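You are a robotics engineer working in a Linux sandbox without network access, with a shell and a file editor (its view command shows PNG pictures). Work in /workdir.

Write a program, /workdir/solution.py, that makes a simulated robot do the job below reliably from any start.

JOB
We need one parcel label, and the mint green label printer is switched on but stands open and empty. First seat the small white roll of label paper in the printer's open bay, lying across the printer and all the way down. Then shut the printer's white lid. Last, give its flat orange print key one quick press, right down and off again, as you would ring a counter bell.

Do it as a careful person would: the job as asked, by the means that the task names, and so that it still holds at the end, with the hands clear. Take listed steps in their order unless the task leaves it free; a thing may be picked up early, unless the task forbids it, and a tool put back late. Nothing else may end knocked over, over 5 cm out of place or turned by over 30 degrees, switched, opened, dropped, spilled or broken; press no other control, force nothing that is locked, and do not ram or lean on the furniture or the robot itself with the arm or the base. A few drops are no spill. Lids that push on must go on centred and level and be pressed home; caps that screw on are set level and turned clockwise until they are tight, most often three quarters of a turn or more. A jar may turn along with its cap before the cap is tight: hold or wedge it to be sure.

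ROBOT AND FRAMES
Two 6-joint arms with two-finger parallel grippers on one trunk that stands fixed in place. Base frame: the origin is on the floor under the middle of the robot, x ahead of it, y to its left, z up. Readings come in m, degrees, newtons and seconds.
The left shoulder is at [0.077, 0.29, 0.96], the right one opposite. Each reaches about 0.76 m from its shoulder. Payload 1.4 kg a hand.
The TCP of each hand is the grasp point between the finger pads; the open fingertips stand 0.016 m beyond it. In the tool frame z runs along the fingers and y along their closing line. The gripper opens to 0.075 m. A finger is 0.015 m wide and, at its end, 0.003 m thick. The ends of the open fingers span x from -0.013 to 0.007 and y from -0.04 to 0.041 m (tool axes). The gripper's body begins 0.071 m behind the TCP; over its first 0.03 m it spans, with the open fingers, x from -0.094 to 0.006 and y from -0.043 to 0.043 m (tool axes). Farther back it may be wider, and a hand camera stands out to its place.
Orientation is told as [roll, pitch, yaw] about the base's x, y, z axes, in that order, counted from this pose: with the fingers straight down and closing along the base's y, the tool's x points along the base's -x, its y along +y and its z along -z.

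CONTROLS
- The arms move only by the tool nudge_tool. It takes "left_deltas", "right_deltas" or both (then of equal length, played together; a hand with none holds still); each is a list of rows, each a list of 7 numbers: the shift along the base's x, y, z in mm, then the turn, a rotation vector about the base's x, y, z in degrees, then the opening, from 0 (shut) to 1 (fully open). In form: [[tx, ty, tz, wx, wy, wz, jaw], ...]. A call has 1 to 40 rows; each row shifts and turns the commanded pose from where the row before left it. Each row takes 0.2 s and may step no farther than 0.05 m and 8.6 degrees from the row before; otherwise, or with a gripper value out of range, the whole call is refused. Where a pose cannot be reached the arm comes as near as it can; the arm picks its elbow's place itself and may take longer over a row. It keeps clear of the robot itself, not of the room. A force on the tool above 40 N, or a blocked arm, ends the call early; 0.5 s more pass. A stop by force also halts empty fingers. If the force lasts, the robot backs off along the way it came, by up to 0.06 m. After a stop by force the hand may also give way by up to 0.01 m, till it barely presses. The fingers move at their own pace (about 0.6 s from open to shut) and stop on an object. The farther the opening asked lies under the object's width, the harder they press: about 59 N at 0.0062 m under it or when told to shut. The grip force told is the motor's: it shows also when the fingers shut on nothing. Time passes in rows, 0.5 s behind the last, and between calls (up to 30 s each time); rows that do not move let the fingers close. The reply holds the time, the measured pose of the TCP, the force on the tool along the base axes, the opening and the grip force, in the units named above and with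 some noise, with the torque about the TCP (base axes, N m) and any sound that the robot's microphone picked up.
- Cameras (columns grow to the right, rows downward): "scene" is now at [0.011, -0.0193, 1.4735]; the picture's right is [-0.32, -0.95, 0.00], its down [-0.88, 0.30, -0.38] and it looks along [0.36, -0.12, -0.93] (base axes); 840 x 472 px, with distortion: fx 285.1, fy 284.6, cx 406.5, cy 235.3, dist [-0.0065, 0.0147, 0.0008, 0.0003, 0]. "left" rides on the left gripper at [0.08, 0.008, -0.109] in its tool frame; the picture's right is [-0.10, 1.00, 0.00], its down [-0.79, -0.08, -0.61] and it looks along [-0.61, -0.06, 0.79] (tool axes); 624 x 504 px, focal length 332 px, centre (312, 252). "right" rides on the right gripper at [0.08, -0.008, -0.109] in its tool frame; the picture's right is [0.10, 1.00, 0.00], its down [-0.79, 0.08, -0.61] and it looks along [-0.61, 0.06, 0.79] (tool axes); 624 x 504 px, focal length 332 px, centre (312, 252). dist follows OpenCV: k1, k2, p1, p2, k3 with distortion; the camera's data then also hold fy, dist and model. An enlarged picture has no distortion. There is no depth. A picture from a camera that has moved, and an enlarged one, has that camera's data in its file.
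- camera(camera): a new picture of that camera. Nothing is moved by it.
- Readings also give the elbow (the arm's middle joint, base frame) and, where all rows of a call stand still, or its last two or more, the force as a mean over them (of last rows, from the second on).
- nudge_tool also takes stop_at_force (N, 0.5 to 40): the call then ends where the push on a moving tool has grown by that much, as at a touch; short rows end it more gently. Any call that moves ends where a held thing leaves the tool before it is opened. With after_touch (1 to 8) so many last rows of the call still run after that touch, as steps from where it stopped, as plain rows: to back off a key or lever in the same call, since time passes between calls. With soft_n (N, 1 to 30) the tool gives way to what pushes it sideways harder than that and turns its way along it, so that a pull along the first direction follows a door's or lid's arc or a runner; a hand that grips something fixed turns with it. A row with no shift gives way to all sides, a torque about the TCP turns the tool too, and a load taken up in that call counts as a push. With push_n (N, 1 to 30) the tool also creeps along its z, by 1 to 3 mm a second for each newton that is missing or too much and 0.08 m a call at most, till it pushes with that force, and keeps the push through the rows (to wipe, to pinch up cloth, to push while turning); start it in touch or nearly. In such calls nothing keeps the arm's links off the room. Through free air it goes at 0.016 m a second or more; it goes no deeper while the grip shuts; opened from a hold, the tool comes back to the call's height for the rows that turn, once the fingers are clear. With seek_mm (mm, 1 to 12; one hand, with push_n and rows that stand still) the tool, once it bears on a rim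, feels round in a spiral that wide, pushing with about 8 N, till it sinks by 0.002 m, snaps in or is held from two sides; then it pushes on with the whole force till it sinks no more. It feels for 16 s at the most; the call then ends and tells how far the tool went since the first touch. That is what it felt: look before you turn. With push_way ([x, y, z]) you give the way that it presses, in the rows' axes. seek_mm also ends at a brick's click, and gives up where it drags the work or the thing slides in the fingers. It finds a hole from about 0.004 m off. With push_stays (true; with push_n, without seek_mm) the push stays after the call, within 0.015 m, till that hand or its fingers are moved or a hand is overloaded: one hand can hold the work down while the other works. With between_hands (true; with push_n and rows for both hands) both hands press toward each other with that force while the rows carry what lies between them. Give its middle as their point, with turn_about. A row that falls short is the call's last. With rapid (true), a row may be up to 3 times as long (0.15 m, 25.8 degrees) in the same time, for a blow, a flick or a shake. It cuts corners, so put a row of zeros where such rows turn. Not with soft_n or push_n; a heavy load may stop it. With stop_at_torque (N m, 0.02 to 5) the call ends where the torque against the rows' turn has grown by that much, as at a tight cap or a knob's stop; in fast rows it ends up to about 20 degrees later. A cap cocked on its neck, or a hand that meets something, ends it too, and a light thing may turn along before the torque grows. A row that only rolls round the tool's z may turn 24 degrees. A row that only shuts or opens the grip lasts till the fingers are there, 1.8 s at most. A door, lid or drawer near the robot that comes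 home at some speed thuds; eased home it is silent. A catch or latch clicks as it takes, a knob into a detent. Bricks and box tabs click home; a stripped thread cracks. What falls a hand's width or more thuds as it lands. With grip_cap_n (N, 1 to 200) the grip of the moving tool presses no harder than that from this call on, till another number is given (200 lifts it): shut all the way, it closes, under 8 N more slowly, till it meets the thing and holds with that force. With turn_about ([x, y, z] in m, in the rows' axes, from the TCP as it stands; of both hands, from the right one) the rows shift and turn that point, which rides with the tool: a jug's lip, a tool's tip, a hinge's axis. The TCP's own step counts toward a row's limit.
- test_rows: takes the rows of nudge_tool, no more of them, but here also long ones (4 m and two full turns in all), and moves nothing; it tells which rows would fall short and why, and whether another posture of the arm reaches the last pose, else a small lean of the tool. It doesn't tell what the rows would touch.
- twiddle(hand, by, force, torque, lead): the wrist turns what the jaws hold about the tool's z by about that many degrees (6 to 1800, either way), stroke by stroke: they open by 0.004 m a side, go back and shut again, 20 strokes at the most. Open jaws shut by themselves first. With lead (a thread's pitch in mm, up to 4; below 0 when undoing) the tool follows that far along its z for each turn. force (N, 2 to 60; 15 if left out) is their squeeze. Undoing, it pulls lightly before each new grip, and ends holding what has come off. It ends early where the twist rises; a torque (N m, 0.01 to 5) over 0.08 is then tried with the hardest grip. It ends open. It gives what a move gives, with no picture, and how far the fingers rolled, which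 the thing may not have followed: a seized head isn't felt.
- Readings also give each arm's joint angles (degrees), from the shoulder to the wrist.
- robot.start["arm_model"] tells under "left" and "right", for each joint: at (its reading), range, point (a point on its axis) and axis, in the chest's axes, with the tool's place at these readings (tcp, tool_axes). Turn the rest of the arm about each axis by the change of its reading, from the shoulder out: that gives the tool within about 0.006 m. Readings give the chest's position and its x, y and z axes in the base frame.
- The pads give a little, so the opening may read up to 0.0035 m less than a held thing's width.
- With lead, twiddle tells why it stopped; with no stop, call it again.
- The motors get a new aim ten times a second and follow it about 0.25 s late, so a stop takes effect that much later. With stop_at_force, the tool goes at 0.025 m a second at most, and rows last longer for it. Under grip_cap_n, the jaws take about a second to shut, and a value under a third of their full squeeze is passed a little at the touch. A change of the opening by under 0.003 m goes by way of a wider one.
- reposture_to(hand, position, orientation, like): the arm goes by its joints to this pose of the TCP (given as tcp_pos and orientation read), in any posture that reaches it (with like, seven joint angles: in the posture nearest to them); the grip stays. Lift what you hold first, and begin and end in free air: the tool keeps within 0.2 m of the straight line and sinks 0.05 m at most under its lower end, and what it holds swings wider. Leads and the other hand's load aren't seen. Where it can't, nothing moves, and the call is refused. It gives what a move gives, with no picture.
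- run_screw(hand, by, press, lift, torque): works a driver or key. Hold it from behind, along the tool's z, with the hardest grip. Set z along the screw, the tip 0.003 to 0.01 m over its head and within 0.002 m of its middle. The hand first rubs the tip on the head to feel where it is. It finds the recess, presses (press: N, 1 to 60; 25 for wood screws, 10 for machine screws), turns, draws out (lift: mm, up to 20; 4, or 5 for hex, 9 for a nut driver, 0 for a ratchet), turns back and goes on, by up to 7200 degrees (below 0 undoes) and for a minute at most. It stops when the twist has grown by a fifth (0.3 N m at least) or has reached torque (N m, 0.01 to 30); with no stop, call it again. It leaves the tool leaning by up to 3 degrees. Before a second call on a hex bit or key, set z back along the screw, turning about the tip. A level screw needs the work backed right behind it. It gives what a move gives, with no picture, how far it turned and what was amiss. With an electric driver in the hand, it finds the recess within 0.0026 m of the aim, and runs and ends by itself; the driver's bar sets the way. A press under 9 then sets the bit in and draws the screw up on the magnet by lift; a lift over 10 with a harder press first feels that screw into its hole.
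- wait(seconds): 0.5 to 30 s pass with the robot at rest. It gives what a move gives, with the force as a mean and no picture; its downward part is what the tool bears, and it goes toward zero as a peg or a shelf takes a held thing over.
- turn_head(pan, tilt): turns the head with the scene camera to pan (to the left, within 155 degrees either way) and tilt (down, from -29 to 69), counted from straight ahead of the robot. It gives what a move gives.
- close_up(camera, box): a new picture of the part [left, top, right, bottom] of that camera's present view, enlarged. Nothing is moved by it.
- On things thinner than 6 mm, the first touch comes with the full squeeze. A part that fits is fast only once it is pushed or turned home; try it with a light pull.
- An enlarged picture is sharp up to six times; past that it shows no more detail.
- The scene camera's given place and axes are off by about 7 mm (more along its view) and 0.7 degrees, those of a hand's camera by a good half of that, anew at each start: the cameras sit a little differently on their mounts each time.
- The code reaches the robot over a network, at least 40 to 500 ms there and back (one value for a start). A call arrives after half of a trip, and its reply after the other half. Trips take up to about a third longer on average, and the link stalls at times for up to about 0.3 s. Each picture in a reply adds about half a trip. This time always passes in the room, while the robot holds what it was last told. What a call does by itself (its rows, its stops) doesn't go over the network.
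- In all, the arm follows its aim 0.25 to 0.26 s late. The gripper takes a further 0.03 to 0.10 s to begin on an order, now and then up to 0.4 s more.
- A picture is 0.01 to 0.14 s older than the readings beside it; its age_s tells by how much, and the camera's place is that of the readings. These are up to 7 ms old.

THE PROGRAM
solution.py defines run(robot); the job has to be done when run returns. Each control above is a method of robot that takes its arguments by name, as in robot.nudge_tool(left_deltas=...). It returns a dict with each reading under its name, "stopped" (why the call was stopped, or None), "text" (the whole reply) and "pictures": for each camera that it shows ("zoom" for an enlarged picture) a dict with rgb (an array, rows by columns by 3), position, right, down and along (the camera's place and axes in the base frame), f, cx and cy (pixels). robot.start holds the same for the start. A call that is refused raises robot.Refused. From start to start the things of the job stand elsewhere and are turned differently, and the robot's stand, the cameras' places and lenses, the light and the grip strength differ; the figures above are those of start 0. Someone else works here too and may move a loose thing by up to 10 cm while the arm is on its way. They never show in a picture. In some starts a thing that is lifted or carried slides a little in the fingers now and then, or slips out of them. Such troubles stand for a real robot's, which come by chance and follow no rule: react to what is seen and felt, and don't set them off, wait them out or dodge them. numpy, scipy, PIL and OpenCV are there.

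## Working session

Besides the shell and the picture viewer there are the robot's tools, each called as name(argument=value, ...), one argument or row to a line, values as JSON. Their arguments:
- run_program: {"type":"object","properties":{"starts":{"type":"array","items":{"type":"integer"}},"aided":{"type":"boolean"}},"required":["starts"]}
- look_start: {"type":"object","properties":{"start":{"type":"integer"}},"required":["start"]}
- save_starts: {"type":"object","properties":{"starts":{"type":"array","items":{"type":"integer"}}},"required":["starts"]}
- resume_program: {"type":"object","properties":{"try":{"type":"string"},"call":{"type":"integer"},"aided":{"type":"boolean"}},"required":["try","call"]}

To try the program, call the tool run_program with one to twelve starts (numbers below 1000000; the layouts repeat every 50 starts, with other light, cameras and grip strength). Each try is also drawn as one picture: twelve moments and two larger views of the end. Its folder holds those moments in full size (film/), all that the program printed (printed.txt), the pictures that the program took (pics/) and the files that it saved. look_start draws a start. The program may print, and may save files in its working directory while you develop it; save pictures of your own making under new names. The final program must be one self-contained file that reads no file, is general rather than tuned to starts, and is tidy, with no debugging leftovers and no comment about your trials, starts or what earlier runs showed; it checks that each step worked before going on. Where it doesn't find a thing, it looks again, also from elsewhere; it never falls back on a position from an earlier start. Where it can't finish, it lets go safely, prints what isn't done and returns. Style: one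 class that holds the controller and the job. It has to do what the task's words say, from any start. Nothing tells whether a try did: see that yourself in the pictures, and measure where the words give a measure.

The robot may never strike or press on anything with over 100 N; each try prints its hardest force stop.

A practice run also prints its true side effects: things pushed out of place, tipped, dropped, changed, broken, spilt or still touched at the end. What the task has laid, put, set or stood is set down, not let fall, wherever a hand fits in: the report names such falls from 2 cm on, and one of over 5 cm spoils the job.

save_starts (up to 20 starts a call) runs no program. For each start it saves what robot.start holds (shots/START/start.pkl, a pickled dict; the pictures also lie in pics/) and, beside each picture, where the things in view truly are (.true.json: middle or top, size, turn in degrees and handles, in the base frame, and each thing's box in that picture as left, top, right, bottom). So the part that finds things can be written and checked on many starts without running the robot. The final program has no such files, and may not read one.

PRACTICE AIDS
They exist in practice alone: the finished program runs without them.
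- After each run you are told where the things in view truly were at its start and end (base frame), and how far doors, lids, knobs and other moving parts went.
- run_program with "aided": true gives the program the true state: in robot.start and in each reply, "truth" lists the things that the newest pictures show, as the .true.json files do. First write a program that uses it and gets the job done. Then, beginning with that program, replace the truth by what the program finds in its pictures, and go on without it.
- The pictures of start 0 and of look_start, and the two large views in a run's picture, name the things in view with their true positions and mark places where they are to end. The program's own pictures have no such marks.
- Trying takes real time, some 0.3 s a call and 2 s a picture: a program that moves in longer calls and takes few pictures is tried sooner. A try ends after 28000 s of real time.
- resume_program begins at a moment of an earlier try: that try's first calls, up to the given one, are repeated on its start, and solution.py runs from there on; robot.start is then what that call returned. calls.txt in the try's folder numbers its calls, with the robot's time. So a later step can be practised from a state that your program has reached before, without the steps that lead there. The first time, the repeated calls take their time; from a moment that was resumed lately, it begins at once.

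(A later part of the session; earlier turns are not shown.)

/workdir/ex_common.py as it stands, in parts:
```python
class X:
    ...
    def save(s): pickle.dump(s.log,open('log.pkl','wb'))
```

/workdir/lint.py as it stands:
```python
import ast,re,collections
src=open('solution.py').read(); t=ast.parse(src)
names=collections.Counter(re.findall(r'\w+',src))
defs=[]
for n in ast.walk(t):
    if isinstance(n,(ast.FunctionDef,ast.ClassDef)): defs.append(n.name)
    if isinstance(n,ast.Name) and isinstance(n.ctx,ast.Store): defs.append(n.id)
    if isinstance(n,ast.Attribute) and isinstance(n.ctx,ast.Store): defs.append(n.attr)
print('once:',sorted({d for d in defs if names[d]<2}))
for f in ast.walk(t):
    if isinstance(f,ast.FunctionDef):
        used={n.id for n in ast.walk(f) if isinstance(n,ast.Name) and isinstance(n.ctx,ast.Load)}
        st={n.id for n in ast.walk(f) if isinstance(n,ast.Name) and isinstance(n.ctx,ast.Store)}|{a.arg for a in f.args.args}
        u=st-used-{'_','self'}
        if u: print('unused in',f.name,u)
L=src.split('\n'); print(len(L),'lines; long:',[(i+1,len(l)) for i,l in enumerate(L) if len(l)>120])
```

```bash
cd /workdir && sed -n 1020,1300p solution.py
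```

```text
        self.tries, self.relays = Counter(), 0  # how often each hand has gone at each work, and the roll was laid down
        self.clicks = 0  # how many clicks have been heard
        self.in_sight = self.seated = self.latched = self.tapped = False

    def handicaps(self, work, hands=SIDES):
        """A hand costs the more, the more often it has tried this work."""
        return {hand: self.tries[hand, work] ** 2 / 2 for hand in hands}

    # ------------------------------------------------------------ moving

    def tool(self, hand):
        angles = Rotation.from_euler("xyz", self.reading[f"{hand}_orientation"], degrees=True)
        return pose(self.reading[f"{hand}_tcp_pos"], angles.as_matrix() @ DOWN)

    def rows(self, hand, poses):
        rows = []
        for corner in poses:
            for target in between(self.aim[hand], corner, 0.049, 8.4):
                shift = target[:3, 3] - self.aim[hand][:3, 3]
                spin = turn_vector(target[:3, :3] @ self.aim[hand][:3, :3].T)
                rows.append([*(shift / MM).tolist(), *spin.tolist(), float(self.opening[hand] / FULL_OPENING)])
                self.aim[hand] = target
        return rows

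    def follow(self, hand, poses, **options):
        """Aim the tool at these poses in turn."""
        rows = self.rows(hand, poses)
        for first in range(0, len(rows), 40):
            self.reading = self.robot.nudge_tool(**{f"{hand}_deltas": rows[first:first + 40]}, **options)
            self.clicks += self.reading["text"].count("click")
            if self.reading["stopped"] or "out of reach" in self.reading["text"]:
                self.aim[hand] = self.tool(hand)
                raise Setback("the arm was stopped on its way")

    def come_to_rest(self, hand):
        for _ in range(4):
            before, self.reading = self.tool(hand), self.robot.wait(seconds=0.5)
            if gap(before, self.tool(hand))[0] < 0.0005:
                break

    def steer(self, hand, poses, free=True):
        """Lead the tool through the poses, each joint aimed ahead by its lag; tells by how much the last is missed.

        In free air the miss shows how the arm sags, which later moves then allow for.
        """
        way = joints_for(hand, np.concatenate([[self.tool(hand)], poses]))
        way[1:] += JOINT_LAG * np.clip(np.diff(way, axis=0) / 0.15, -1, 1)
        way = np.clip(eased(way), JOINT_LOW + 0.5, JOINT_HIGH - 0.5)
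        self.follow(hand, tool_at(hand, way))
        if way[-12:, 2].min() < EASY_ELBOW:
            self.come_to_rest(hand)
        here, aim = self.tool(hand), self.aim[hand]
        miss, twist = here[:3, 3] - poses[-1][:3, 3], turn_vector(here[:3, :3] @ poses[-1][:3, :3].T)
        if free:
            self.aim[hand] = pose(aim[:3, 3] + 0.5 * np.clip(miss, -0.008, 0.008), turn(twist, 0.5) @ aim[:3, :3])
        return miss

    def move(self, hand, target):
        """Move straight to the target through free air."""
        return self.steer(hand, between(self.tool(hand), target, 0.012))

    def ease(self, hand, target):
        """Move slowly to a target at which the hand may meet something."""
        return self.steer(hand, between(self.tool(hand), target, 0.005), free=False)

    def settle(self, hand, target, tolerance):
        """Move straight to the target, and correct until the readings are within the tolerance of it."""
        for _ in range(4):
            if np.linalg.norm(self.move(hand, target) * (1, 1, 0.6)) < tolerance:
                break

    def set_opening(self, hand, opening, **options):
        self.opening[hand] = opening
        self.follow(hand, [self.aim[hand]], **options)

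    def loosen(self, hand, opening):
        """Open the fingers; where they wedge in the printer they ease off and rise a little, lest they carry it."""
        for _ in range(4):
            self.set_opening(hand, opening)
            reached = self.reading[f"{hand}_opening"]
            if reached > opening - 0.001:
                break
            self.set_opening(hand, reached - 0.001)
            self.lift(hand, 0.008)

    def outline(self, hand):
        points = hand_points(max(self.opening[hand], self.reading[f"{hand}_opening"]))
        return np.vstack([points, carry(self.grip, ROLL_POINTS)]) if hand == self.holder else points

    def travel(self, hand, goal):
        """Go round the printer to the goal, once the other hand is out of the way."""
        self.withdraw(other for other in SIDES if other != hand and gap(goal, PARKED[hand])[0] > 0.03)
        corners = route(hand, self.tool(hand), goal, self.outline(hand), self.printer, printer_boxes(self.lid))
        self.steer(hand, joint_way(hand, corners))

    def lift(self, hand, distance=LIFT):
        """Raise the hand as straight up as it can go without a finger brushing what lies between the two."""
        tool = self.tool(hand)
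        self.move(hand, shifted(tool, distance * unit(Z - tool[2, 1] * tool[:3, 1])))

    def park_both(self):
        ways = {hand: joint_way(hand, joints_for(hand, np.array([self.aim[hand], PARKED[hand]]))) for hand in SIDES}
        count = max(map(len, ways.values()))
        rows = {hand: self.rows(hand, [*way, *[way[-1]] * (count - len(way))]) for hand, way in ways.items()}
        self.reading = self.robot.nudge_tool(left_deltas=rows["left"], right_deltas=rows["right"])

    def withdraw(self, hands=SIDES):
        """Take the hands out of the work and out of the head's view."""
        self.has_roll()
        for hand in hands:
            if gap(self.tool(hand), PARKED[hand])[0] > 0.03:
                height = self.tool(hand)[2, 3] - DESK_HEIGHT
                if height < 0.075:
                    self.lift(hand, min(0.08 - height, LIFT))
                self.travel(hand, PARKED[hand])
            if hand != self.holder and self.opening[hand] != FULL_OPENING:
                self.set_opening(hand, FULL_OPENING)

    # ------------------------------------------------------------ looking with the head

    def head_views(self, turns=HEAD_TURNS):
        """Pictures of the desk, from one direction of the head after another."""
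        for pan, tilt in turns:
            self.reading = self.robot.turn_head(pan=pan, tilt=tilt)
            yield make_view(self.robot.camera(camera="scene")["pictures"]["scene"])

    def zoom(self, view, point, half_height):
        pixel = project(view, point)[0]
        half = half_height * view.focal / np.linalg.norm(point - view.camera[:3, 3]) * np.array([1.6, 1])
        size = np.array(view.clear.shape[::-1])
        box = np.r_[np.clip(pixel - half, 0, size - 20), np.clip(pixel + half, 20, size)]
        return make_view(self.robot.close_up(camera="scene", box=box.round().astype(int).tolist())["pictures"]["zoom"])

    def survey(self):
        """Find the printer, and how far its lid is open."""
        for view in self.head_views():
            known = [] if self.printer is None else [carry(self.printer, np.array([[0.03, 0, 0.04]]))[0]]
            for place in known + pale_patches(view, DESK_HEIGHT + 0.04, 0.004, 0.08)[:4]:
                close, shape = self.zoom(view, place, 0.15), printer_shape(self.lid)
                guesses = search(close, shape, pose((*place[:2], DESK_HEIGHT)), 0.2, 0.085, np.arange(0, 360, 6))
                fit = best_fit(close, shape, guesses, HEAD_SLACK)
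                if fit.match > 0.45:
                    lid = lid_angle(close, fit.pose)
                    fit = refine(close, printer_shape(lid), fit.pose, HEAD_SLACK)
                    if fit.match > 0.65:
                        self.printer, self.lid = pose(fit.pose[:3, 3], turn(Z, heading(fit.pose))), lid
                        self.overview, self.last_look = view, pose()
                        return
        raise Setback("the printer is not to be seen")

    def spot_roll(self, view, enlarge):
        """The roll's pose if it lies on the desk in this picture, or else None."""
        printer = solids(printer_boxes(self.lid), self.printer)
        for place in pale_patches(masked(view, printer, 2), self.printer[2, 3] + ROLL_RADIUS, 0.0004, 0.004)[:5]:
            close = masked(self.zoom(view, place, 0.1) if enlarge else view, printer, 3)
            fit = fit_roll(close, pose(place), 0.025, np.arange(0, 180, 8), (0.02, 0.02, 0.003, 0.01, 1, 8))
            if shows_roll(fit):
                return fit.pose
        return None

    # ------------------------------------------------------------ looking with a hand

    def hand_view(self, hand):
        """A picture with the gripper masked. Wide open fingers in it show how the camera sits on its mount."""
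        view = make_view(self.robot.camera(camera=hand)["pictures"][hand])
        opening, tool = self.reading[f"{hand}_opening"], self.tool(hand)
        mount = self.mount.setdefault(hand, inverse(tool) @ view.camera)
        if opening > 0.07:
            fit = refine(view._replace(camera=mount), finger_shape(opening), pose(), (0.003,) * 3 + (0.25,) * 3,
                         mount[:3, 3], (24, 16, 8, 4, 3))
            if fit.match > max(self.mount_match[hand], 0.6):
                self.mount[hand], self.mount_match[hand] = inverse(fit.pose) @ mount, fit.match
        return masked(view._replace(camera=tool @ self.mount[hand]), [carry(tool, s) for s in hand_solids(opening)], 3)

    def see_printer(self, hand, view):
        shape, tool, pivot = printer_shape(self.lid), self.tool(hand), self.tool(hand)[:3, 3]
        roll = tool @ self.grip if hand == self.holder else self.printer @ RESTING_POSES[0]
        view = masked(view, [carry(roll, ROLL_POINTS)], 6)
        slack = STEP_SLACK if gap(tool, self.last_look)[0] < 0.04 else HAND_SLACK
        fit = refine(view, shape, self.printer, slack, pivot)
        for rise in (0, 0.018, -0.018):
            if fit.match < 0.68:
                guesses = search(view, shape, shifted(self.printer, rise * Z), 0.15, 0.04, np.arange(-8, 9, 4))
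                fit = best_fit(view, shape, [fit.pose] + guesses, HAND_SLACK, pivot)
        self.in_sight = fit.match > 0.55 and fit.count > 80
        if not self.in_sight:
            raise Setback("the printer is not where it was")
        self.printer, self.last_look = fit.pose, tool

    def look(self, hand):
        """Measure where the printer is, and the roll if the hand holds it."""
        view = self.hand_view(hand)
        if (inverse(self.printer) @ view.camera)[2, 3] > LOWEST_SIGHT or gap(self.tool(hand), self.last_look)[0] > 0.08:
            self.see_printer(hand, view)
        if hand == self.holder:
            self.see_grip(hand, view)
        return view

    def sight_printer(self, hand, tool):
        """Look at the printer from a safe distance, with the hand held about as at this pose."""
        self.travel(hand, standoff(hand, tool, self.outline(hand), self.printer, self.lid))
        self.look(hand)

    def peer_at(self, point):
        """A hand's picture from above of a point in the printer's frame, or None if that is out of reach."""
        work = tuple(point)
        plan = best_plan(plan_look, self.handicaps(work), carry(self.printer, point[None])[0], self.printer, self.lid)
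        if not plan.hand:
            return None
        self.tries[plan.hand, work] += 1
        self.travel(plan.hand, plan.pose)
        return self.look(plan.hand)

    def see_roll(self, view, guess):
        """The pose of the roll that lies on the desk near the guess."""
        guess = pose(guess[:3, 3], turn(Z, heading(guess)))
        fit = fit_roll(view, guess, 0.04, np.arange(-12, 13, 6), (0.02, 0.02, 0.01, 0.01, 4, 8))
        if fit.match < 0.65 or fit.count < 50:
            raise Setback("the roll is not where it was")
        return fit.pose

    def see_roll_on_printer(self, view, guesses=RESTING_POSES):
        """The roll's pose if it rests in or on the printer in any way, or else None; notes whether it is seated."""
        slack = (0.004, 0.004, 0.002, 0.01, 5, 6)
        roll = fit_roll_on_printer(view, self.printer, self.lid, self.printer @ guesses, slack)
        roll = find_fallen_roll(view, self.printer, self.lid) if roll is None else roll
        self.seated = roll is not None and is_seated(inverse(self.printer) @ roll)
        return roll

    def has_roll(self):
        """Whether the fingers still span the roll; what they hold in any other way they let go of."""
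        if self.holder and not -0.008 < self.reading[f"{self.holder}_opening"] - width(self.grip) < 0.003:
            hand, self.holder = self.holder, None
            self.loosen(hand, min(self.reading[f"{hand}_opening"] + 0.008, FULL_OPENING))
        return self.holder is not None

    def see_grip(self, hand, view):
        """Measure how the roll sits in the fingers, where it may have slid; tells whether it showed."""
        if not self.has_roll():
            raise Setback("the roll is not between the fingers")
        tool, view = self.tool(hand), view._replace(clear=np.ones_like(view.clear))
        shape = roll_by_printer(self.printer, self.lid)
        sideways, tilting = (Y, 0 * Y) if by_ends(self.grip) else (X, Y)  # the ways in which the fingers let it slide
        slack = np.r_[0.003 * (sideways + Z), 4 * tilting]
        least = (0.0007, 0.0007, 0.0007, 0.01, 1.5, 1.5)
        fit = refine(view, shape, tool @ self.grip, np.maximum(slack, least))
        for shifts, tilts in (((-0.007, 0, 0.007), (-20, 0, 20)), ((-0.02, -0.01, 0, 0.01, 0.02), (-40, -15, 15, 40))):
            if fit.match < 0.8:
                shift, down, tilt = combinations(shifts, (-0.005, 0, 0.006, 0.012), tilts if tilting.any() else [0])
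                slid = pose(np.outer(shift, sideways) + np.outer(down, Z), turn(tilting, tilt))
                other = best_fit(view, shape, [fit.pose, *(tool @ self.grip @ slid)], np.maximum(2.6 * slack, least))
                fit = other if other.count > 1.15 * fit.count and other.match > fit.match else fit
        if shows_roll(fit):
            self.grip = inverse(tool) @ fit.pose
        return shows_roll(fit)

    # ------------------------------------------------------------ the roll

    def find_roll(self):
        """Look for the roll on the desk, on the printer, behind it and off to the sides."""
        roll = self.spot_roll(self.overview, enlarge=True)
        if roll is None:
            roll = self.see_roll_on_printer(self.zoom(self.overview, carry(self.printer, SEAT[None])[0], 0.15))
        behind = turn(Z, (0, 60, -60)) @ (self.printer[:3, :3].T @ unit(self.printer[:3, 3] * (1, 1, 0)))
        for point in (SEAT, *(0.03 * X + 0.11 * behind), TRAY):
            view = self.peer_at(point) if roll is None else None
            if view is not None:
                roll = self.see_roll_on_printer(view) if point is SEAT or point is TRAY else None
                roll = self.spot_roll(view, enlarge=False) if roll is None else roll
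        if roll is None:
            self.withdraw()
            rolls = (self.spot_roll(view, enlarge=True) for view in self.head_views(HEAD_TURNS[::-1]))
            roll = next((roll for roll in rolls if roll is not None), None)
        if roll is None:
            raise Setback("the roll is not to be seen")
        return roll

    def cost_of_pick(self, hand, style, roll):
        """What a pick costs if things prove a little farther off than they seem."""
        farther = -0.012 * inward(hand, roll)
        plan = plan_pick(hand, style, shifted(roll, farther), shifted(self.printer, farther), self.lid)
```

```bash
cd /workdir && sed -n 1300,1531p solution.py
```

```text
        plan = plan_pick(hand, style, shifted(roll, farther), shifted(self.printer, farther), self.lid)
        return plan.cost + self.handicaps(style)[hand]

    def load_roll(self):
        """Bring the roll into the bay, or else nearer to it if no hand can both take it and seat it."""
        seatings = {(hand, style): plan_seating(hand, GRIPS[style][0], self.printer).cost
                    for hand in SIDES for style in GRIPS}
        takers = sorted((way for way in seatings if seatings[way] < np.inf), key=seatings.get)
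        if not takers:
            raise Setback("the bay is out of reach")
        bearable = seatings[takers[0]] + RELAY_COST * (1 + self.relays) ** 2
        if not self.holder:
            roll = self.find_roll()
            if self.seated:
                return
            picks = {way: self.cost_of_pick(*way, roll) for way in seatings}
            way = min(seatings, key=lambda way: picks[way] + seatings[way])
            if seatings[way] > bearable or picks[way] > min(picks.values()) + RELAY_COST * (2 + self.relays):
                way = min(picks, key=lambda way: picks[way] + list(GRIPS).index(way[1]) / 8)
            self.tries[way] += 1
            self.pick(*way, roll)
        if plan_seating(self.holder, self.grip, self.printer).cost < bearable + 2:
            self.seat(self.holder)
        else:
            self.relays += 1
            self.lay_down(*takers[(self.relays - 1) % len(takers)])

    def pick(self, hand, style, roll):
        def planned(like=None):
            return required(plan_pick(hand, style, roll, self.printer, self.lid, like),
                            "the roll cannot be grasped where it lies")

        from_printer = on_printer(roll, self.printer)
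        self.travel(hand, backed(planned().pose, PICK_LOOKS)[0])
        for distance in (PICK_LOOKS[1], 0):
            if from_printer:
                guess = inverse(self.printer) @ roll
                roll = self.see_roll_on_printer(self.look(hand), guess[None])
                if roll is None or self.seated:
                    raise Setback("the roll does not lie as it seemed to")
            else:
                before, roll = roll, self.see_roll(self.hand_view(hand), roll)
                if gap(before, roll)[0] < 0.025:  # no more than the cameras differ by, so it holds for the printer too
                    self.printer = shifted(self.printer, roll[:3, 3] - before[:3, 3])
            plan = planned(like=self.tool(hand))
            self.opening[hand] = pick_opening(plan.grip, roll, self.printer)
            self.settle(hand, backed(plan.pose, [distance])[0], 0.0025)
        self.set_opening(hand, 0, grip_cap_n=GRIP_FORCE)
        self.holder, self.grip = hand, plan.grip
        if not self.has_roll():
            raise Setback("the fingers have missed the roll")
        self.lift(hand)
        seen = self.see_grip(hand, self.hand_view(hand))
        slide = (self.grip - plan.grip)[2, 3]
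        if not seen or slide > LONGEST_SLIDE:
            self.ease(hand, backed(plan.pose, [slide])[0])
            self.let_go(hand)
            raise Setback("the roll sits badly in the fingers")

    def let_go(self, hand):
        self.holder = None
        self.loosen(hand, width(self.grip) + RELEASE_PLAY)
        self.lift(hand)

    def lay_down(self, taker, style):
        """Set the roll on the desk, where the taker can grasp it in this style."""
        hand, spots = self.holder, free_spots(self.overview, self.printer[2, 3])
        plan = required(plan_laying(hand, self.grip, spots, taker, style, self.printer, self.lid),
                        "there is no place to lay the roll")
        self.travel(hand, shifted(plan.pose, 0.03 * Z) @ inverse(self.grip))
        self.see_grip(hand, self.hand_view(hand))
        for height in np.arange(0.008, -0.035, -0.007):
            if self.ease(hand, shifted(plan.pose, height * Z) @ inverse(self.grip))[2] > 0.006:
                break
        self.let_go(hand)

    def put_aside(self):
        if self.has_roll():
            self.lay_down(self.holder, 10)

    def seat(self, hand):
        def above(height):
            return self.printer @ shifted(plan.pose, height * Z + aside * Y) @ inverse(self.grip)

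        def offset():
            self.look(hand)
            return (inverse(self.printer) @ self.tool(hand) @ self.grip - plan.pose)[:3, 3]

        plan, aside = required(plan_seating(hand, self.grip, self.printer), "the bay is out of reach"), 0.0
        self.sight_printer(hand, above(SEAT_LOOKS[0]))
        plan = required(plan_seating(hand, self.grip, self.printer), "the bay is out of reach")
        hover, entry = np.maximum(np.array([SEAT_LOOKS[1], ENTRY]) - (plan.pose[2, 3] - SEAT[2]), 0)
        self.travel(hand, above(hover + 0.02))
        for _ in range(4):
            if (np.abs(offset() - hover * Z) < (0.003, 0.0015, 0.004)).all():
                break
            self.move(hand, above(hover))
        for deeper in np.arange(6) * 0.001:  # a roll that rests on a guide slides off it toward the middle
            self.ease(hand, above(entry - deeper))
            off = offset()
            if off[2] < entry + 0.004 and abs(off[1]) < (0.0045 if entry else 0.002):
                break
            aside -= np.clip(0.5 * off[1], -0.002, 0.002)
        else:
            self.move(hand, above(hover + 0.02))
            raise Setback("the roll does not go in between its guides")
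        aside = 0.0
        if entry:
            self.ease(hand, above(-0.001))
        self.let_go(hand)
        self.see_roll_on_printer(self.look(hand))

    # ------------------------------------------------------------ the lid and the key

    def plan_sweep(self, hands):
        """A sweep that shuts the lid, or one that brings it half way where the whole is much harder."""
        hands = self.handicaps("lid", hands)
        whole = best_plan(plan_push, hands, self.printer, self.lid, 0)
        if self.lid > 70 and whole.cost > HALF_SWEEP_COST:
            half = best_plan(plan_push, hands, self.printer, self.lid, 50, limit=min(whole.cost - HALF_SWEEP_COST, 40))
            whole = half if half.hand else whole
        return required(whole, "the lid is out of reach")

    def shut_lid(self):
        plan = self.plan_sweep(SIDES)
        hand = plan.hand
        self.tries[hand, "lid"] += 1
        self.sight_printer(hand, self.printer @ tip_at((0.02, 0, 0.1), plan.pose[0, :3, :3]))
        plan = self.plan_sweep([hand])
        way = self.printer @ np.concatenate([plan.pose, [shifted(plan.pose[-1], -0.004 * Z)]])
        self.set_opening(hand, 0)
        self.travel(hand, way[0])
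        self.move(hand, way[1])
        self.lid = lid_limit(carry(plan.pose[-1], hand_points(0))).clip(0, self.lid)
        steps, clicks = [0.01] * (len(way) - 4) + [0.005] * 2, self.clicks
        self.steer(hand, np.concatenate([between(*leg) for leg in zip(way[1:], way[2:], steps)]), free=False)
        self.latched = self.latched or self.clicks > clicks
        self.lift(hand)

    def tap_key(self):
        def above(height):
            return self.printer @ shifted(plan.pose, height * Z)

        plan = required(best_plan(plan_tap, self.handicaps("key"), self.printer), "the print key is out of reach")
        hand = plan.hand
        self.tries[hand, "key"] += 1
        self.sight_printer(hand, above(TAP_LOOKS[0]))
        plan = required(plan_tap(hand, self.printer), "the print key is out of reach")
        self.set_opening(hand, 0)
        self.travel(hand, above(TAP_LOOKS[0]))
        self.look(hand)
        for _ in range(4):
            self.move(hand, above(2 * TAP_LOOKS[1]))
            self.move(hand, above(TAP_LOOKS[1]))
            self.look(hand)
            if np.linalg.norm((inverse(self.printer) @ self.tool(hand) - plan.pose)[:2, 3]) < 0.004:
                break
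        else:
            raise Setback("the fingers do not come to rest over the print key")
        self.tapped, clicks = True, self.clicks  # the key is not pressed again, unless it is sure to have been missed
        self.attempt(lambda: self.strike_key(hand))
        self.move(hand, above(TAP_LOOKS[0]))
        label = self.see_label(hand)
        if label is False and self.clicks == clicks:
            self.tapped = False
            raise Setback("the print key has not gone down")
        if not label:
            print("The print key was pressed, but no label is to be seen on the tray.")
        if self.clicks > clicks + 1:
            print("The print key clicked more than once: it may have bounced.")

    def strike_key(self, hand):
        """Creep up to the key, then press it down and come off it again in one call."""
        def height():
            return max(carry(inverse(self.printer) @ self.tool(hand), hand_points(0))[:, 2].min() - KEY[2], 0)

        def play(stroke, drop=0.0):
            heights, forces = np.transpose(stroke)
            leads = np.outer(forces, np.degrees(levers(hand, self.tool(hand)) / JOINT_STIFFNESS))
            self.follow(hand, tool_at(hand, joints_for(hand, lifted(self.aim[hand], heights - drop)) + leads))

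        for _ in range(4):
            if height() > TAP_START + 0.002:
                play([(max(TAP_START - height(), -0.004), 0)])
        play([(height() / 2, 0)] + TAP_STROKE, height())

    def see_label(self, hand):
        """Whether a label has come out on the tray, or None if that cannot be seen."""
        self.reading = self.robot.wait(seconds=3)
        label = shows_label(self.look(hand), self.printer)
        view = self.peer_at(TRAY) if label is None else None
        return label if view is None else shows_label(view, self.printer)

    # ------------------------------------------------------------ the whole

    def left_to_do(self):
        steps = ((self.seated, "seat the roll", self.load_roll),
                 (self.lid < (4 if self.latched else 1.5), "shut the lid", self.shut_lid),
                 (self.tapped, "press the print key", self.tap_key))
        return [(name, step) for done, name, step in steps if not done]

    def attempt(self, step):
        try:
            step()
        except (Setback, self.robot.Refused) as setback:
            print(f"Setback: {setback}.")

    def next_step(self):
        if not self.in_sight:
            self.attempt(self.put_aside)
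        if not (self.has_roll() and self.in_sight):
            self.withdraw()
            self.survey()
        for _, step in self.left_to_do()[:1]:
            step()

    def run(self):
        self.park_both()
        for _ in range(ROUNDS):
            if not self.tapped:
                self.attempt(self.next_step)
        self.attempt(self.put_aside)
        self.attempt(self.withdraw)
        if not self.tapped:
            self.attempt(self.survey)
        for name, _ in self.left_to_do():
            print(f"Not done: {name}.")


def run(robot):
    LabelJob(robot).run()
```

```bash
cd /workdir && tail -c 120 p5_plan.py | cat -A | tail -4; head -3 p6_job.py | cat -A; tail -c 60 p4_arm.py | cat -A | tail -3; head -3 p5_plan.py | cat -A; grep -n "not where" -B2 -A2 runs/070_start219/printed.txt runs/070_start232/printed.txt
```

```text
limit))$
        best = min(best, plan._replace(cost=plan.cost + handicap), key=lambda plan: plan.cost)$
    return best$
$
# ---------------------------------------------------------------- the job$
$
PARKED = {hand: pose((0.25, 0.44 * side, 1.0), DOWN) for hand, side in SIDES.items()}$
tretch(corners).max(1) / 25) ** 2, crowding, batch=1)[0]]$
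$
$
# ---------------------------------------------------------------- grasps$
$
# A grip is the roll's pose in the tool's frame. A plan without a hand stands for none.$
runs/070_start219/printed.txt:1:Setback: the printer is not where it was.
--
runs/070_start232/printed.txt:1:Setback: the printer is not where it was.
```

```bash
cd /workdir && tail -c 40 p5_plan.py | cat -A; sed -i '1s/^/\n/' p6_job.py && cat p[1-6]_*.py > solution.py && diff solution.py bak/final_s11.py; python3 lint.py && python3 -c "import solution" && cp solution.py bak/final_s12.py
```

```text
ambda plan: plan.cost)$
    return best$
$
979d978
< 
once: ['__init__']
1532 lines; long: []
```

run_program(
  starts=[40,41,42,43,44,45,46,47,48,49],
  aided=false,
)

```text
start 40: the program ran to its end; ended at 159 s after 86 calls; force stops 0; side effects: none; picture: runs/071_start40/film.png
truly, at the start (base frame, m): thermal label roll middle [0.585, -0.288, 0.766], turned 168.0 degrees; printer roll bay top [0.504, -0.007, 0.762], turned 104.0 degrees; printer roll lid middle [0.452, -0.02, 0.846], turned to 105.0 degrees (shut 0.0, open 105.0); print key middle [0.572, 0.039, 0.813], slid to -0.0 (shut 0.0, open 0.002); printer power switch middle [0.567, -0.004, 0.813], slid to 0.012 (shut 0.0, open 0.012); label printer middle [0.561, 0.007, 0.779], turned 104.0 degrees
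truly, at the end (base frame, m): printer roll lid middle [0.502, -0.007, 0.802], turned to -0.0 degrees (shut 0.0, open 105.0); print key middle [0.572, 0.038, 0.814], slid to -0.0 (shut 0.0, open 0.002)
truly, parts that move: printer roll lid turns from 0 (shut) to 105 (open) degrees: 105 at the start, -0 to 105 on the way, -0 at the end; print key slides from 0 (shut) to 2 (open) mm: -0 at the start, -0 to -0 on the way, -0 at the end; printer power switch slides from 0 (shut) to 12 (open) mm: 12 at the start, 12 to 12 on the way, 12 at the end

start 41: the program ran to its end; ended at 102 s after 60 calls; force stops 0; side effects: none; picture: runs/071_start41/film.png
truly, at the start (base frame, m): thermal label roll middle [0.579, -0.244, 0.766], turned -174.0 degrees; printer roll bay top [0.446, 0.039, 0.762], turned 115.0 degrees; printer roll lid middle [0.398, 0.016, 0.846], turned to 105.0 degrees (shut 0.0, open 105.0); print key middle [0.504, 0.096, 0.813], slid to -0.0 (shut 0.0, open 0.002); printer power switch middle [0.507, 0.054, 0.813], slid to 0.012 (shut 0.0, open 0.012); label printer middle [0.499, 0.063, 0.779], turned 115.0 degrees
truly, at the end (base frame, m): thermal label roll middle [0.445, 0.039, 0.778], turned -65.0 degrees; printer roll bay top [0.446, 0.039, 0.762], turned 115.0 degrees; printer roll lid middle [0.445, 0.038, 0.802], turned to -0.0 degrees (shut 0.0, open 105.0); print key middle [0.504, 0.096, 0.814], slid to -0.0 (shut 0.0, open 0.002)
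truly, parts that move: printer roll lid turns from 0 (shut) to 105 (open) degrees: 105 at the start, -0 to 105 on the way, -0 at the end; print key slides from 0 (shut) to 2 (open) mm: -0 at the start, -0 to -0 on the way, -0 at the end; printer power switch slides from 0 (shut) to 12 (open) mm: 12 at the start, 12 to 12 on the way, 12 at the end

start 42: the program ran to its end; ended at 181 s after 102 calls; force stops 0; side effects: none; picture: runs/071_start42/film.png
truly, at the start (base frame, m): thermal label roll middle [0.598, -0.119, 0.766], turned -14.0 degrees; printer roll bay top [0.467, 0.18, 0.762], turned 26.0 degrees; printer roll lid middle [0.443, 0.227, 0.846], turned to 105.0 degrees (shut 0.0, open 105.0); print key middle [0.526, 0.123, 0.813], slid to -0.0 (shut 0.0, open 0.002); printer power switch middle [0.484, 0.119, 0.813], slid to 0.012 (shut 0.0, open 0.012); label printer middle [0.493, 0.127, 0.779], turned 26.0 degrees; index card middle [0.69, 0.34, 0.751], turned -87.0 degrees
truly, at the end (base frame, m): printer roll bay top [0.467, 0.18, 0.762], turned 26.0 degrees; printer roll lid middle [0.466, 0.181, 0.802], turned to -0.0 degrees (shut 0.0, open 105.0); print key middle [0.526, 0.123, 0.814], slid to -0.0 (shut 0.0, open 0.002); printer power switch middle [0.484, 0.119, 0.813], slid to 0.012 (shut 0.0, open 0.012)
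truly, parts that move: printer roll lid turns from 0 (shut) to 105 (open) degrees: 105 at the start, -0 to 105 on the way, -0 at the end; print key slides from 0 (shut) to 2 (open) mm: -0 at the start, -0 to -0 on the way, -0 at the end; printer power switch slides from 0 (shut) to 12 (open) mm: 12 at the start, 12 to 12 on the way, 12 at the end
Setback: the arm was stopped on its way.

start 43: the program ran to its end; ended at 161 s after 97 calls; force stops 0; side effects: none; picture: runs/071_start43/film.png
truly, at the start (base frame, m): thermal label roll middle [0.506, -0.155, 0.766], turned 57.0 degrees; printer roll bay top [0.427, 0.113, 0.762], turned 151.0 degrees; printer roll lid middle [0.401, 0.067, 0.846], turned to 105.0 degrees (shut 0.0, open 105.0); print key middle [0.441, 0.194, 0.813], slid to -0.0 (shut 0.0, open 0.002); printer power switch middle [0.468, 0.161, 0.813], slid to 0.012 (shut 0.0, open 0.012); label printer middle [0.456, 0.164, 0.779], turned 151.0 degrees; index card middle [0.64, 0.34, 0.751], turned -87.0 degrees
truly, at the end (base frame, m): printer roll bay top [0.427, 0.113, 0.762], turned 151.0 degrees; printer roll lid middle [0.427, 0.112, 0.802], turned to -0.0 degrees (shut 0.0, open 105.0); print key middle [0.441, 0.194, 0.814], slid to -0.0 (shut 0.0, open 0.002); printer power switch middle [0.468, 0.161, 0.813], slid to 0.012 (shut 0.0, open 0.012); label printer middle [0.456, 0.164, 0.779], turned 151.0 degrees
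truly, parts that move: printer roll lid turns from 0 (shut) to 105 (open) degrees: 105 at the start, -0 to 105 on the way, -0 at the end; print key slides from 0 (shut) to 2 (open) mm: -0 at the start, -0 to -0 on the way, -0 at the end; printer power switch slides from 0 (shut) to 12 (open) mm: 12 at the start, 12 to 12 on the way, 12 at the end
Setback: the roll is not where it was.

start 44: the program ran to its end; ended at 147 s after 90 calls; force stops 0; side effects: none; picture: runs/071_start44/film.png
truly, at the start (base frame, m): thermal label roll middle [0.555, -0.285, 0.766], turned -169.0 degrees; printer roll bay top [0.49, 0.114, 0.762], turned -71.0 degrees; printer roll lid middle [0.54, 0.131, 0.846], turned to 105.0 degrees (shut 0.0, open 105.0); print key middle [0.427, 0.062, 0.813], slid to -0.0 (shut 0.0, open 0.002); printer power switch middle [0.428, 0.104, 0.813], slid to 0.012 (shut 0.0, open 0.012); label printer middle [0.435, 0.094, 0.779], turned -71.0 degrees
truly, at the end (base frame, m): thermal label roll middle [0.489, 0.114, 0.778], turned 109.0 degrees; printer roll bay top [0.49, 0.113, 0.762], turned -71.0 degrees; printer roll lid middle [0.491, 0.114, 0.802], turned to -0.0 degrees (shut 0.0, open 105.0); print key middle [0.427, 0.061, 0.814], slid to -0.0 (shut 0.0, open 0.002); printer power switch middle [0.427, 0.104, 0.813], slid to 0.012 (shut 0.0, open 0.012)
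truly, parts that move: printer roll lid turns from 0 (shut) to 105 (open) degrees: 105 at the start, -0 to 105 on the way, -0 at the end; print key slides from 0 (shut) to 2 (open) mm: -0 at the start, -0 to -0 on the way, -0 at the end; printer power switch slides from 0 (shut) to 12 (open) mm: 12 at the start, 12 to 12 on the way, 12 at the end

start 45: the program ran to its end; ended at 148 s after 82 calls; force stops 0; side effects: none; picture: runs/071_start45/film.png
truly, at the start (base frame, m): thermal label roll middle [0.501, -0.128, 0.766], turned 125.0 degrees; printer roll bay top [0.573, 0.195, 0.762], turned -5.0 degrees; printer roll lid middle [0.578, 0.248, 0.846], turned to 105.0 degrees (shut 0.0, open 105.0); print key middle [0.594, 0.116, 0.813], slid to -0.0 (shut 0.0, open 0.002); printer power switch middle [0.555, 0.134, 0.813], slid to 0.012 (shut 0.0, open 0.012); label printer middle [0.568, 0.137, 0.779], turned -5.0 degrees; index card middle [0.69, 0.34, 0.751], turned -87.0 degrees
truly, at the end (base frame, m): printer roll bay top [0.573, 0.195, 0.762], turned -5.0 degrees; printer roll lid middle [0.573, 0.196, 0.802], turned to -0.0 degrees (shut 0.0, open 105.0); print key middle [0.594, 0.115, 0.814], slid to -0.0 (shut 0.0, open 0.002)
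truly, parts that move: printer roll lid turns from 0 (shut) to 105 (open) degrees: 105 at the start, -0 to 105 on the way, -0 at the end; print key slides from 0 (shut) to 2 (open) mm: -0 at the start, -0 to -0 on the way, -0 at the end; printer power switch slides from 0 (shut) to 12 (open) mm: 12 at the start, 12 to 12 on the way, 12 at the end; wax warmer switch slides from 0 (shut) to 12 (open) mm: 0 at the start, 0 to 0 on the way, 0 at the end

start 46: the program ran to its end; ended at 106 s after 59 calls; force stops 0; side effects: none; picture: runs/071_start46/film.png
truly, at the start (base frame, m): thermal label roll middle [0.535, -0.119, 0.766], turned 168.0 degrees; printer roll bay top [0.481, 0.076, 0.762], turned 34.0 degrees; printer roll lid middle [0.451, 0.119, 0.846], turned to 105.0 degrees (shut 0.0, open 105.0); print key middle [0.547, 0.027, 0.813], slid to -0.0 (shut 0.0, open 0.002); printer power switch middle [0.506, 0.017, 0.813], slid to 0.012 (shut 0.0, open 0.012); label printer middle [0.514, 0.027, 0.779], turned 34.0 degrees
truly, at the end (base frame, m): thermal label roll middle [0.48, 0.076, 0.778], turned -146.0 degrees; printer roll bay top [0.481, 0.076, 0.762], turned 34.0 degrees; printer roll lid middle [0.48, 0.077, 0.802], turned to -0.0 degrees (shut 0.0, open 105.0); print key middle [0.547, 0.028, 0.814], slid to -0.0 (shut 0.0, open 0.002)
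truly, parts that move: printer roll lid turns from 0 (shut) to 105 (open) degrees: 105 at the start, -0 to 105 on the way, -0 at the end; print key slides from 0 (shut) to 2 (open) mm: -0 at the start, -0 to -0 on the way, -0 at the end; printer power switch slides from 0 (shut) to 12 (open) mm: 12 at the start, 12 to 12 on the way, 12 at the end

start 47: the program ran to its end; ended at 117 s after 60 calls; force stops 0; side effects: none; picture: runs/071_start47/film.png
truly, at the start (base frame, m): thermal label roll middle [0.423, -0.19, 0.766], turned -51.0 degrees; printer roll bay top [0.509, 0.023, 0.762], turned -155.0 degrees; printer roll lid middle [0.532, -0.025, 0.846], turned to 105.0 degrees (shut 0.0, open 105.0); print key middle [0.45, 0.08, 0.813], slid to -0.0 (shut 0.0, open 0.002); printer power switch middle [0.493, 0.084, 0.813], slid to 0.012 (shut 0.0, open 0.012); label printer middle [0.484, 0.076, 0.779], turned -155.0 degrees
truly, at the end (base frame, m): thermal label roll middle [0.511, 0.024, 0.778], turned 26.0 degrees; printer roll bay top [0.509, 0.023, 0.762], turned -154.0 degrees; printer roll lid middle [0.509, 0.022, 0.802], turned to -0.0 degrees (shut 0.0, open 105.0); print key middle [0.45, 0.081, 0.814], slid to -0.0 (shut 0.0, open 0.002)
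truly, parts that move: printer roll lid turns from 0 (shut) to 105 (open) degrees: 105 at the start, -0 to 105 on the way, -0 at the end; print key slides from 0 (shut) to 2 (open) mm: -0 at the start, -0 to -0 on the way, -0 at the end; printer power switch slides from 0 (shut) to 12 (open) mm: 12 at the start, 12 to 12 on the way, 12 at the end

start 48: the program ran to its end; ended at 95 s after 59 calls; force stops 0; side effects: none; picture: runs/071_start48/film.png
truly, at the start (base frame, m): thermal label roll middle [0.529, -0.181, 0.766], turned 65.0 degrees; printer roll lid middle [0.354, 0.017, 0.846], turned to 105.0 degrees (shut 0.0, open 105.0); print key middle [0.487, 0.007, 0.813], slid to -0.0 (shut 0.0, open 0.002); printer power switch middle [0.461, -0.027, 0.813], slid to 0.012 (shut 0.0, open 0.012); label printer middle [0.461, -0.015, 0.779], turned 74.0 degrees
truly, at the end (base frame, m): thermal label roll middle [0.404, 0.002, 0.778], turned 74.0 degrees; printer roll bay top [0.405, 0.002, 0.762], turned 74.0 degrees; printer roll lid middle [0.404, 0.002, 0.802], turned to -0.0 degrees (shut 0.0, open 105.0); print key middle [0.487, 0.007, 0.814], slid to -0.0 (shut 0.0, open 0.002)
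truly, parts that move: printer roll lid turns from 0 (shut) to 105 (open) degrees: 105 at the start, -0 to 105 on the way, -0 at the end; print key slides from 0 (shut) to 2 (open) mm: -0 at the start, -0 to -0 on the way, -0 at the end; printer power switch slides from 0 (shut) to 12 (open) mm: 12 at the start, 12 to 12 on the way, 12 at the end

start 49: the program ran to its end; ended at 116 s after 60 calls; force stops 0; side effects: none; picture: runs/071_start49/film.png
truly, at the start (base frame, m): thermal label roll middle [0.434, -0.088, 0.766], turned 7.0 degrees; printer roll bay top [0.543, 0.158, 0.762], turned -14.0 degrees; printer roll lid middle [0.556, 0.209, 0.846], turned to 105.0 degrees (shut 0.0, open 105.0); print key middle [0.551, 0.076, 0.813], slid to -0.0 (shut 0.0, open 0.002); printer power switch middle [0.516, 0.101, 0.813], slid to 0.012 (shut 0.0, open 0.012); label printer middle [0.528, 0.101, 0.779], turned -14.0 degrees
truly, at the end (base frame, m): printer roll lid middle [0.543, 0.159, 0.802], turned to -0.0 degrees (shut 0.0, open 105.0); print key middle [0.551, 0.076, 0.814], slid to -0.0 (shut 0.0, open 0.002)
truly, parts that move: printer roll lid turns from 0 (shut) to 105 (open) degrees: 105 at the start, -0 to 105 on the way, -0 at the end; print key slides from 0 (shut) to 2 (open) mm: -0 at the start, -0 to -0 on the way, -0 at the end; printer power switch slides from 0 (shut) to 12 (open) mm: 12 at the start, 12 to 12 on the way, 12 at the end
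```

```bash
cd /workdir && for s in 40 41 42 43 44 45 46 47 48 49; do echo "== $s: $(cat runs/071_start$s/printed.txt | tr '\n' '|')"; ls runs/071_start$s/pics | grep png | tr '\n' ' '; echo; done; ls runs/071_start42 runs/071_start42/film; cat runs/071_start42/calls.txt | cut -c1-160 | head -110
```

```text
== 40: 
000_left.png 000_right.png 000_scene.png 003_scene.png 004_zoom.png 005_zoom.png 008_right.png 010_right.png 015_right.png 018_right.png 031_scene.png 032_zoom.png 033_zoom.png 036_right.png 038_right.png 043_right.png 046_right.png 049_right.png 052_right.png 054_right.png 059_right.png 064_scene.png 065_zoom.png 066_zoom.png 069_scene.png 070_zoom.png 073_left.png 085_scene.png 086_zoom.png 089_left.png 092_left.png 095_left.png 103_left.png 
== 41: 
000_left.png 000_right.png 000_scene.png 003_scene.png 004_zoom.png 005_zoom.png 008_right.png 010_right.png 015_right.png 019_right.png 022_right.png 025_right.png 027_right.png 033_right.png 038_scene.png 039_zoom.png 042_left.png 053_scene.png 054_zoom.png 057_right.png 061_right.png 064_right.png 070_right.png 
== 42: Setback: the arm was stopped on its way.|
000_left.png 000_right.png 000_scene.png 003_scene.png 004_zoom.png 005_zoom.png 008_right.png 010_right.png 015_right.png 018_right.png 030_scene.png 031_zoom.png 032_zoom.png 035_left.png 037_left.png 042_left.png 050_scene.png 051_zoom.png 052_zoom.png 055_left.png 057_left.png 062_left.png 065_left.png 067_left.png 069_left.png 072_left.png 074_left.png 076_left.png 081_left.png 087_scene.png 088_zoom.png 091_left.png 102_scene.png 103_zoom.png 105_left.png 109_left.png 112_left.png 118_left.png 121_left.png 
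== 43: Setback: the roll is not where it was.|
000_left.png 000_right.png 000_scene.png 003_scene.png 004_zoom.png 005_zoom.png 008_left.png 010_left.png 016_scene.png 017_zoom.png 018_zoom.png 021_right.png 023_right.png 028_right.png 031_right.png 044_scene.png 045_zoom.png 046_zoom.png 049_left.png 051_left.png 058_left.png 061_left.png 063_left.png 065_left.png 068_left.png 070_left.png 075_left.png 080_scene.png 081_zoom.png 084_left.png 096_scene.png 097_zoom.png 099_left.png 103_left.png 106_left.png 112_left.png 114_left.png 
== 44: 
000_left.png 000_right.png 000_scene.png 003_scene.png 004_zoom.png 005_zoom.png 008_right.png 010_right.png 015_right.png 018_right.png 030_scene.png 031_zoom.png 032_zoom.png 035_left.png 038_left.png 043_left.png 046_left.png 048_left.png 050_left.png 054_left.png 056_left.png 058_left.png 064_left.png 073_scene.png 074_zoom.png 077_left.png 089_scene.png 090_zoom.png 093_right.png 096_right.png 100_right.png 107_right.png 
== 45: 
000_left.png 000_right.png 000_scene.png 003_scene.png 004_zoom.png 005_zoom.png 008_right.png 010_right.png 015_right.png 018_right.png 030_scene.png 031_zoom.png 032_zoom.png 035_left.png 037_left.png 042_left.png 045_left.png 047_left.png 049_left.png 052_left.png 054_left.png 059_left.png 065_scene.png 066_zoom.png 069_left.png 081_scene.png 082_zoom.png 085_left.png 088_left.png 092_left.png 098_left.png 
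== 46: 
000_left.png 000_right.png 000_scene.png 003_scene.png 004_zoom.png 005_zoom.png 008_right.png 010_right.png 015_right.png 017_right.png 020_right.png 022_right.png 024_right.png 029_right.png 035_scene.png 036_zoom.png 039_left.png 051_scene.png 052_zoom.png 055_right.png 059_right.png 062_right.png 069_right.png 
== 47: 
000_left.png 000_right.png 000_scene.png 003_scene.png 004_zoom.png 005_zoom.png 008_right.png 010_right.png 015_right.png 018_right.png 020_right.png 023_right.png 025_right.png 033_right.png 039_scene.png 040_zoom.png 043_right.png 055_scene.png 056_zoom.png 059_right.png 063_right.png 066_right.png 072_right.png 
== 48: 
000_left.png 000_right.png 000_scene.png 003_scene.png 004_zoom.png 005_zoom.png 008_right.png 010_right.png 015_right.png 017_right.png 020_right.png 022_right.png 024_right.png 029_right.png 035_scene.png 036_zoom.png 039_right.png 051_scene.png 052_zoom.png 055_right.png 058_right.png 062_right.png 069_right.png 
== 49: 
000_left.png 000_right.png 000_scene.png 003_scene.png 004_zoom.png 005_zoom.png 008_left.png 010_left.png 015_left.png 018_left.png 020_left.png 022_left.png 025_left.png 030_left.png 035_scene.png 036_zoom.png 039_left.png 051_scene.png 052_zoom.png 055_left.png 059_left.png 062_left.png 070_left.png 072_left.png 
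runs/071_start42:
calls.txt
film
film.png
pics
printed.txt
solution.py

runs/071_start42/film:
00_0s.png
01_11s.png
02_28s.png
03_40s.png
04_62s.png
05_70s.png
06_94s.png
07_104s.png
08_122s.png
09_137s.png
10_160s.png
11_181s.png
1 1.7 s nudge_tool
2 3.1 s turn_head
3 3.4 s camera
4 3.9 s close_up
5 6.8 s close_up
6 11.5 s nudge_tool
7 11.8 s camera
8 13.9 s nudge_tool
9 14.2 s camera
10 15.9 s nudge_tool
11 17.5 s nudge_tool
12 19.2 s nudge_tool
13 19.6 s camera
14 22.9 s nudge_tool
15 23.2 s camera
16 25.4 s nudge_tool
17 26.6 s nudge_tool
18 28.0 s nudge_tool
19 29.2 s nudge_tool
20 30.8 s nudge_tool
21 32.1 s nudge_tool
22 36.9 s nudge_tool
23 38.3 s nudge_tool
24 39.6 s turn_head
25 40.0 s camera
26 40.4 s close_up
27 44.0 s close_up
28 50.0 s nudge_tool
29 50.2 s camera
30 52.4 s nudge_tool
31 52.7 s camera
32 54.5 s nudge_tool
33 56.1 s nudge_tool
34 57.7 s nudge_tool
35 58.0 s camera
36 61.0 s nudge_tool
37 62.2 s nudge_tool
38 66.6 s nudge_tool
39 68.0 s nudge_tool
40 69.3 s turn_head
41 69.6 s camera
42 70.0 s close_up
43 73.8 s close_up
44 79.6 s nudge_tool
45 79.9 s camera
46 82.0 s nudge_tool
47 82.3 s camera
48 84.0 s nudge_tool
49 85.5 s nudge_tool
50 87.1 s nudge_tool
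51 87.5 s camera
52 93.6 s nudge_tool
53 93.8 s camera
54 95.7 s nudge_tool
55 96.0 s camera
56 97.4 s nudge_tool
57 97.6 s camera
58 98.8 s nudge_tool
59 99.1 s camera
60 100.3 s nudge_tool
61 100.5 s camera
62 102.1 s nudge_tool
63 102.4 s camera
64 104.2 s nudge_tool
65 105.7 s nudge_tool
66 107.3 s nudge_tool
67 107.6 s camera
68 109.2 s nudge_tool
69 113.1 s nudge_tool
70 114.3 s nudge_tool
71 115.7 s turn_head
72 115.9 s camera
73 116.3 s close_up
74 122.3 s nudge_tool
75 122.6 s camera
76 126.2 s nudge_tool
77 128.8 s nudge_tool
78 130.4 s nudge_tool
79 135.3 s nudge_tool
80 137.0 s nudge_tool
81 140.8 s nudge_tool
82 142.2 s nudge_tool
83 143.4 s turn_head
84 143.8 s camera
85 144.2 s close_up
86 151.2 s nudge_tool
87 151.5 s camera
88 154.3 s nudge_tool
89 155.6 s nudge_tool
90 155.9 s camera
91 157.2 s nudge_tool
92 158.2 s nudge_tool
93 158.6 s camera
94 159.8 s nudge_tool
95 162.1 s nudge_tool
96 163.4 s nudge_tool
97 167.1 s wait
98 167.5 s camera
99 174.6 s nudge_tool
100 174.9 s camera
101 178.9 s nudge_tool
102 180.5 s nudge_tool
```

View /workdir/runs/071_start42/film.png

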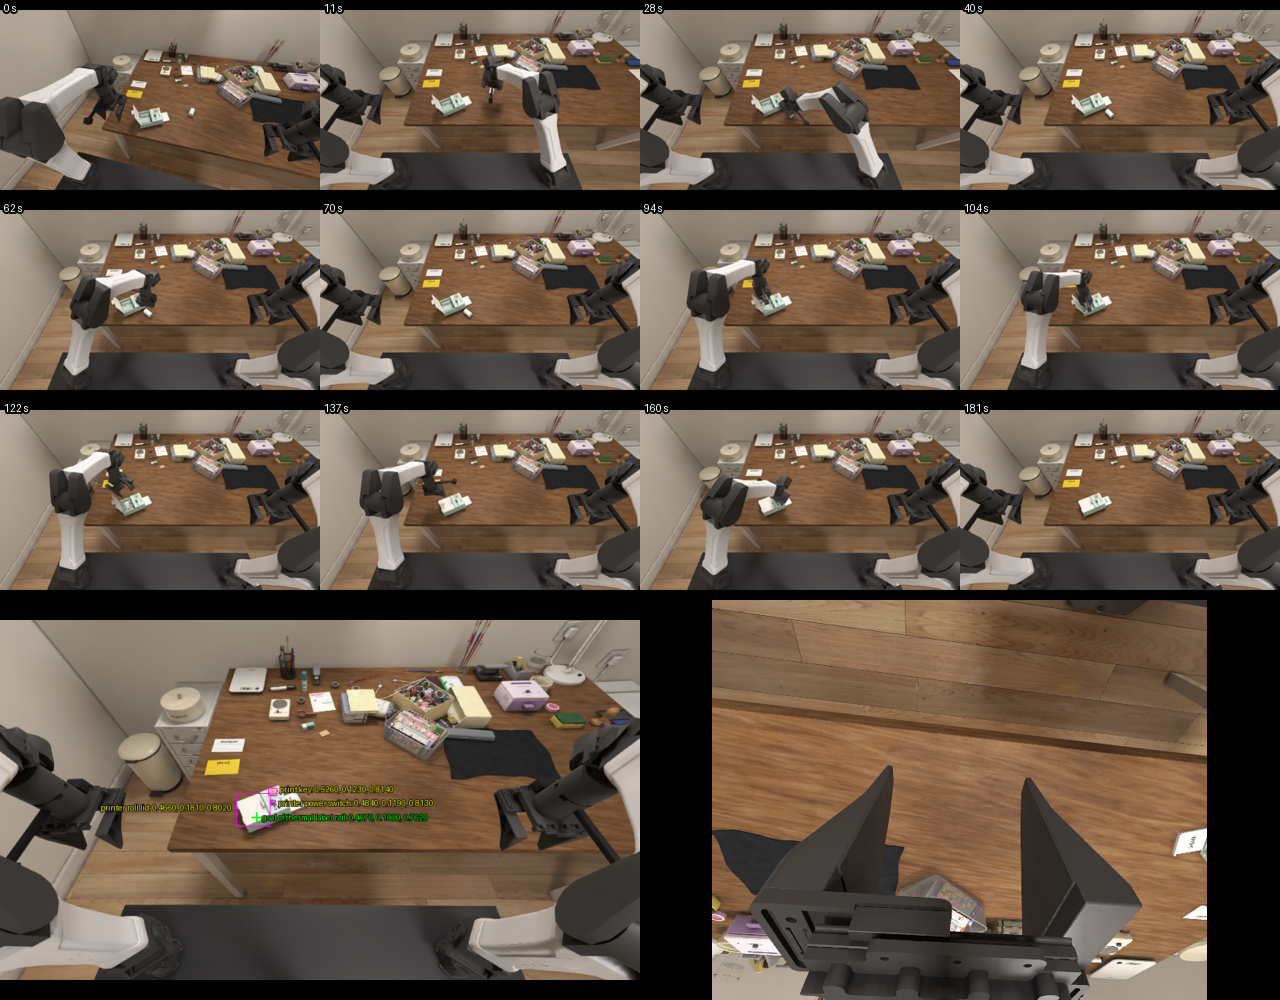

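```bash
cd /workdir && mkdir -p v && cat > fin_mont.py <<'EOF'
import sys, glob, os, re
from PIL import Image, ImageDraw
run = sys.argv[1]
dirs = sorted(glob.glob(f'runs/{run}_start*'), key=lambda d: int(d.split('start')[1]))
seat, tray = [], []
for d in dirs:
    pics = sorted(p for p in glob.glob(d + '/pics/*.png'))
    names = [os.path.basename(p) for p in pics]
    scenes = [i for i, n in enumerate(names) if 'scene' in n and not n.startswith('000')]
    # the survey before the last one precedes the lid sweep: take the hand picture before it
    cands = [i for i in scenes if i + 2 < len(names) and 'zoom' not in names[i + 2]]
    i = cands[0] if cands else scenes[-2]
    seat.append((d, pics[i - 1]))
    tray.append((d, pics[-1]))
for name, items in (('seat', seat), ('tray', tray)):
    W, H = 468, 378
    cols = 4
    rows = (len(items) + cols - 1) // cols
    im = Image.new('RGB', (W * cols, H * rows))
    for k, (d, p) in enumerate(items):
        t = Image.open(p).convert('RGB').resize((W, H), Image.LANCZOS)
        ImageDraw.Draw(t).text((4, 4), d.split('_')[-1] + ' ' + os.path.basename(p), fill=(255, 255, 0))
        im.paste(t, (k % cols * W, k // cols * H))
    im.save(f'v/{run}_{name}.png')
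EOF
python3 fin_mont.py 071
```

```text
(no output)
```

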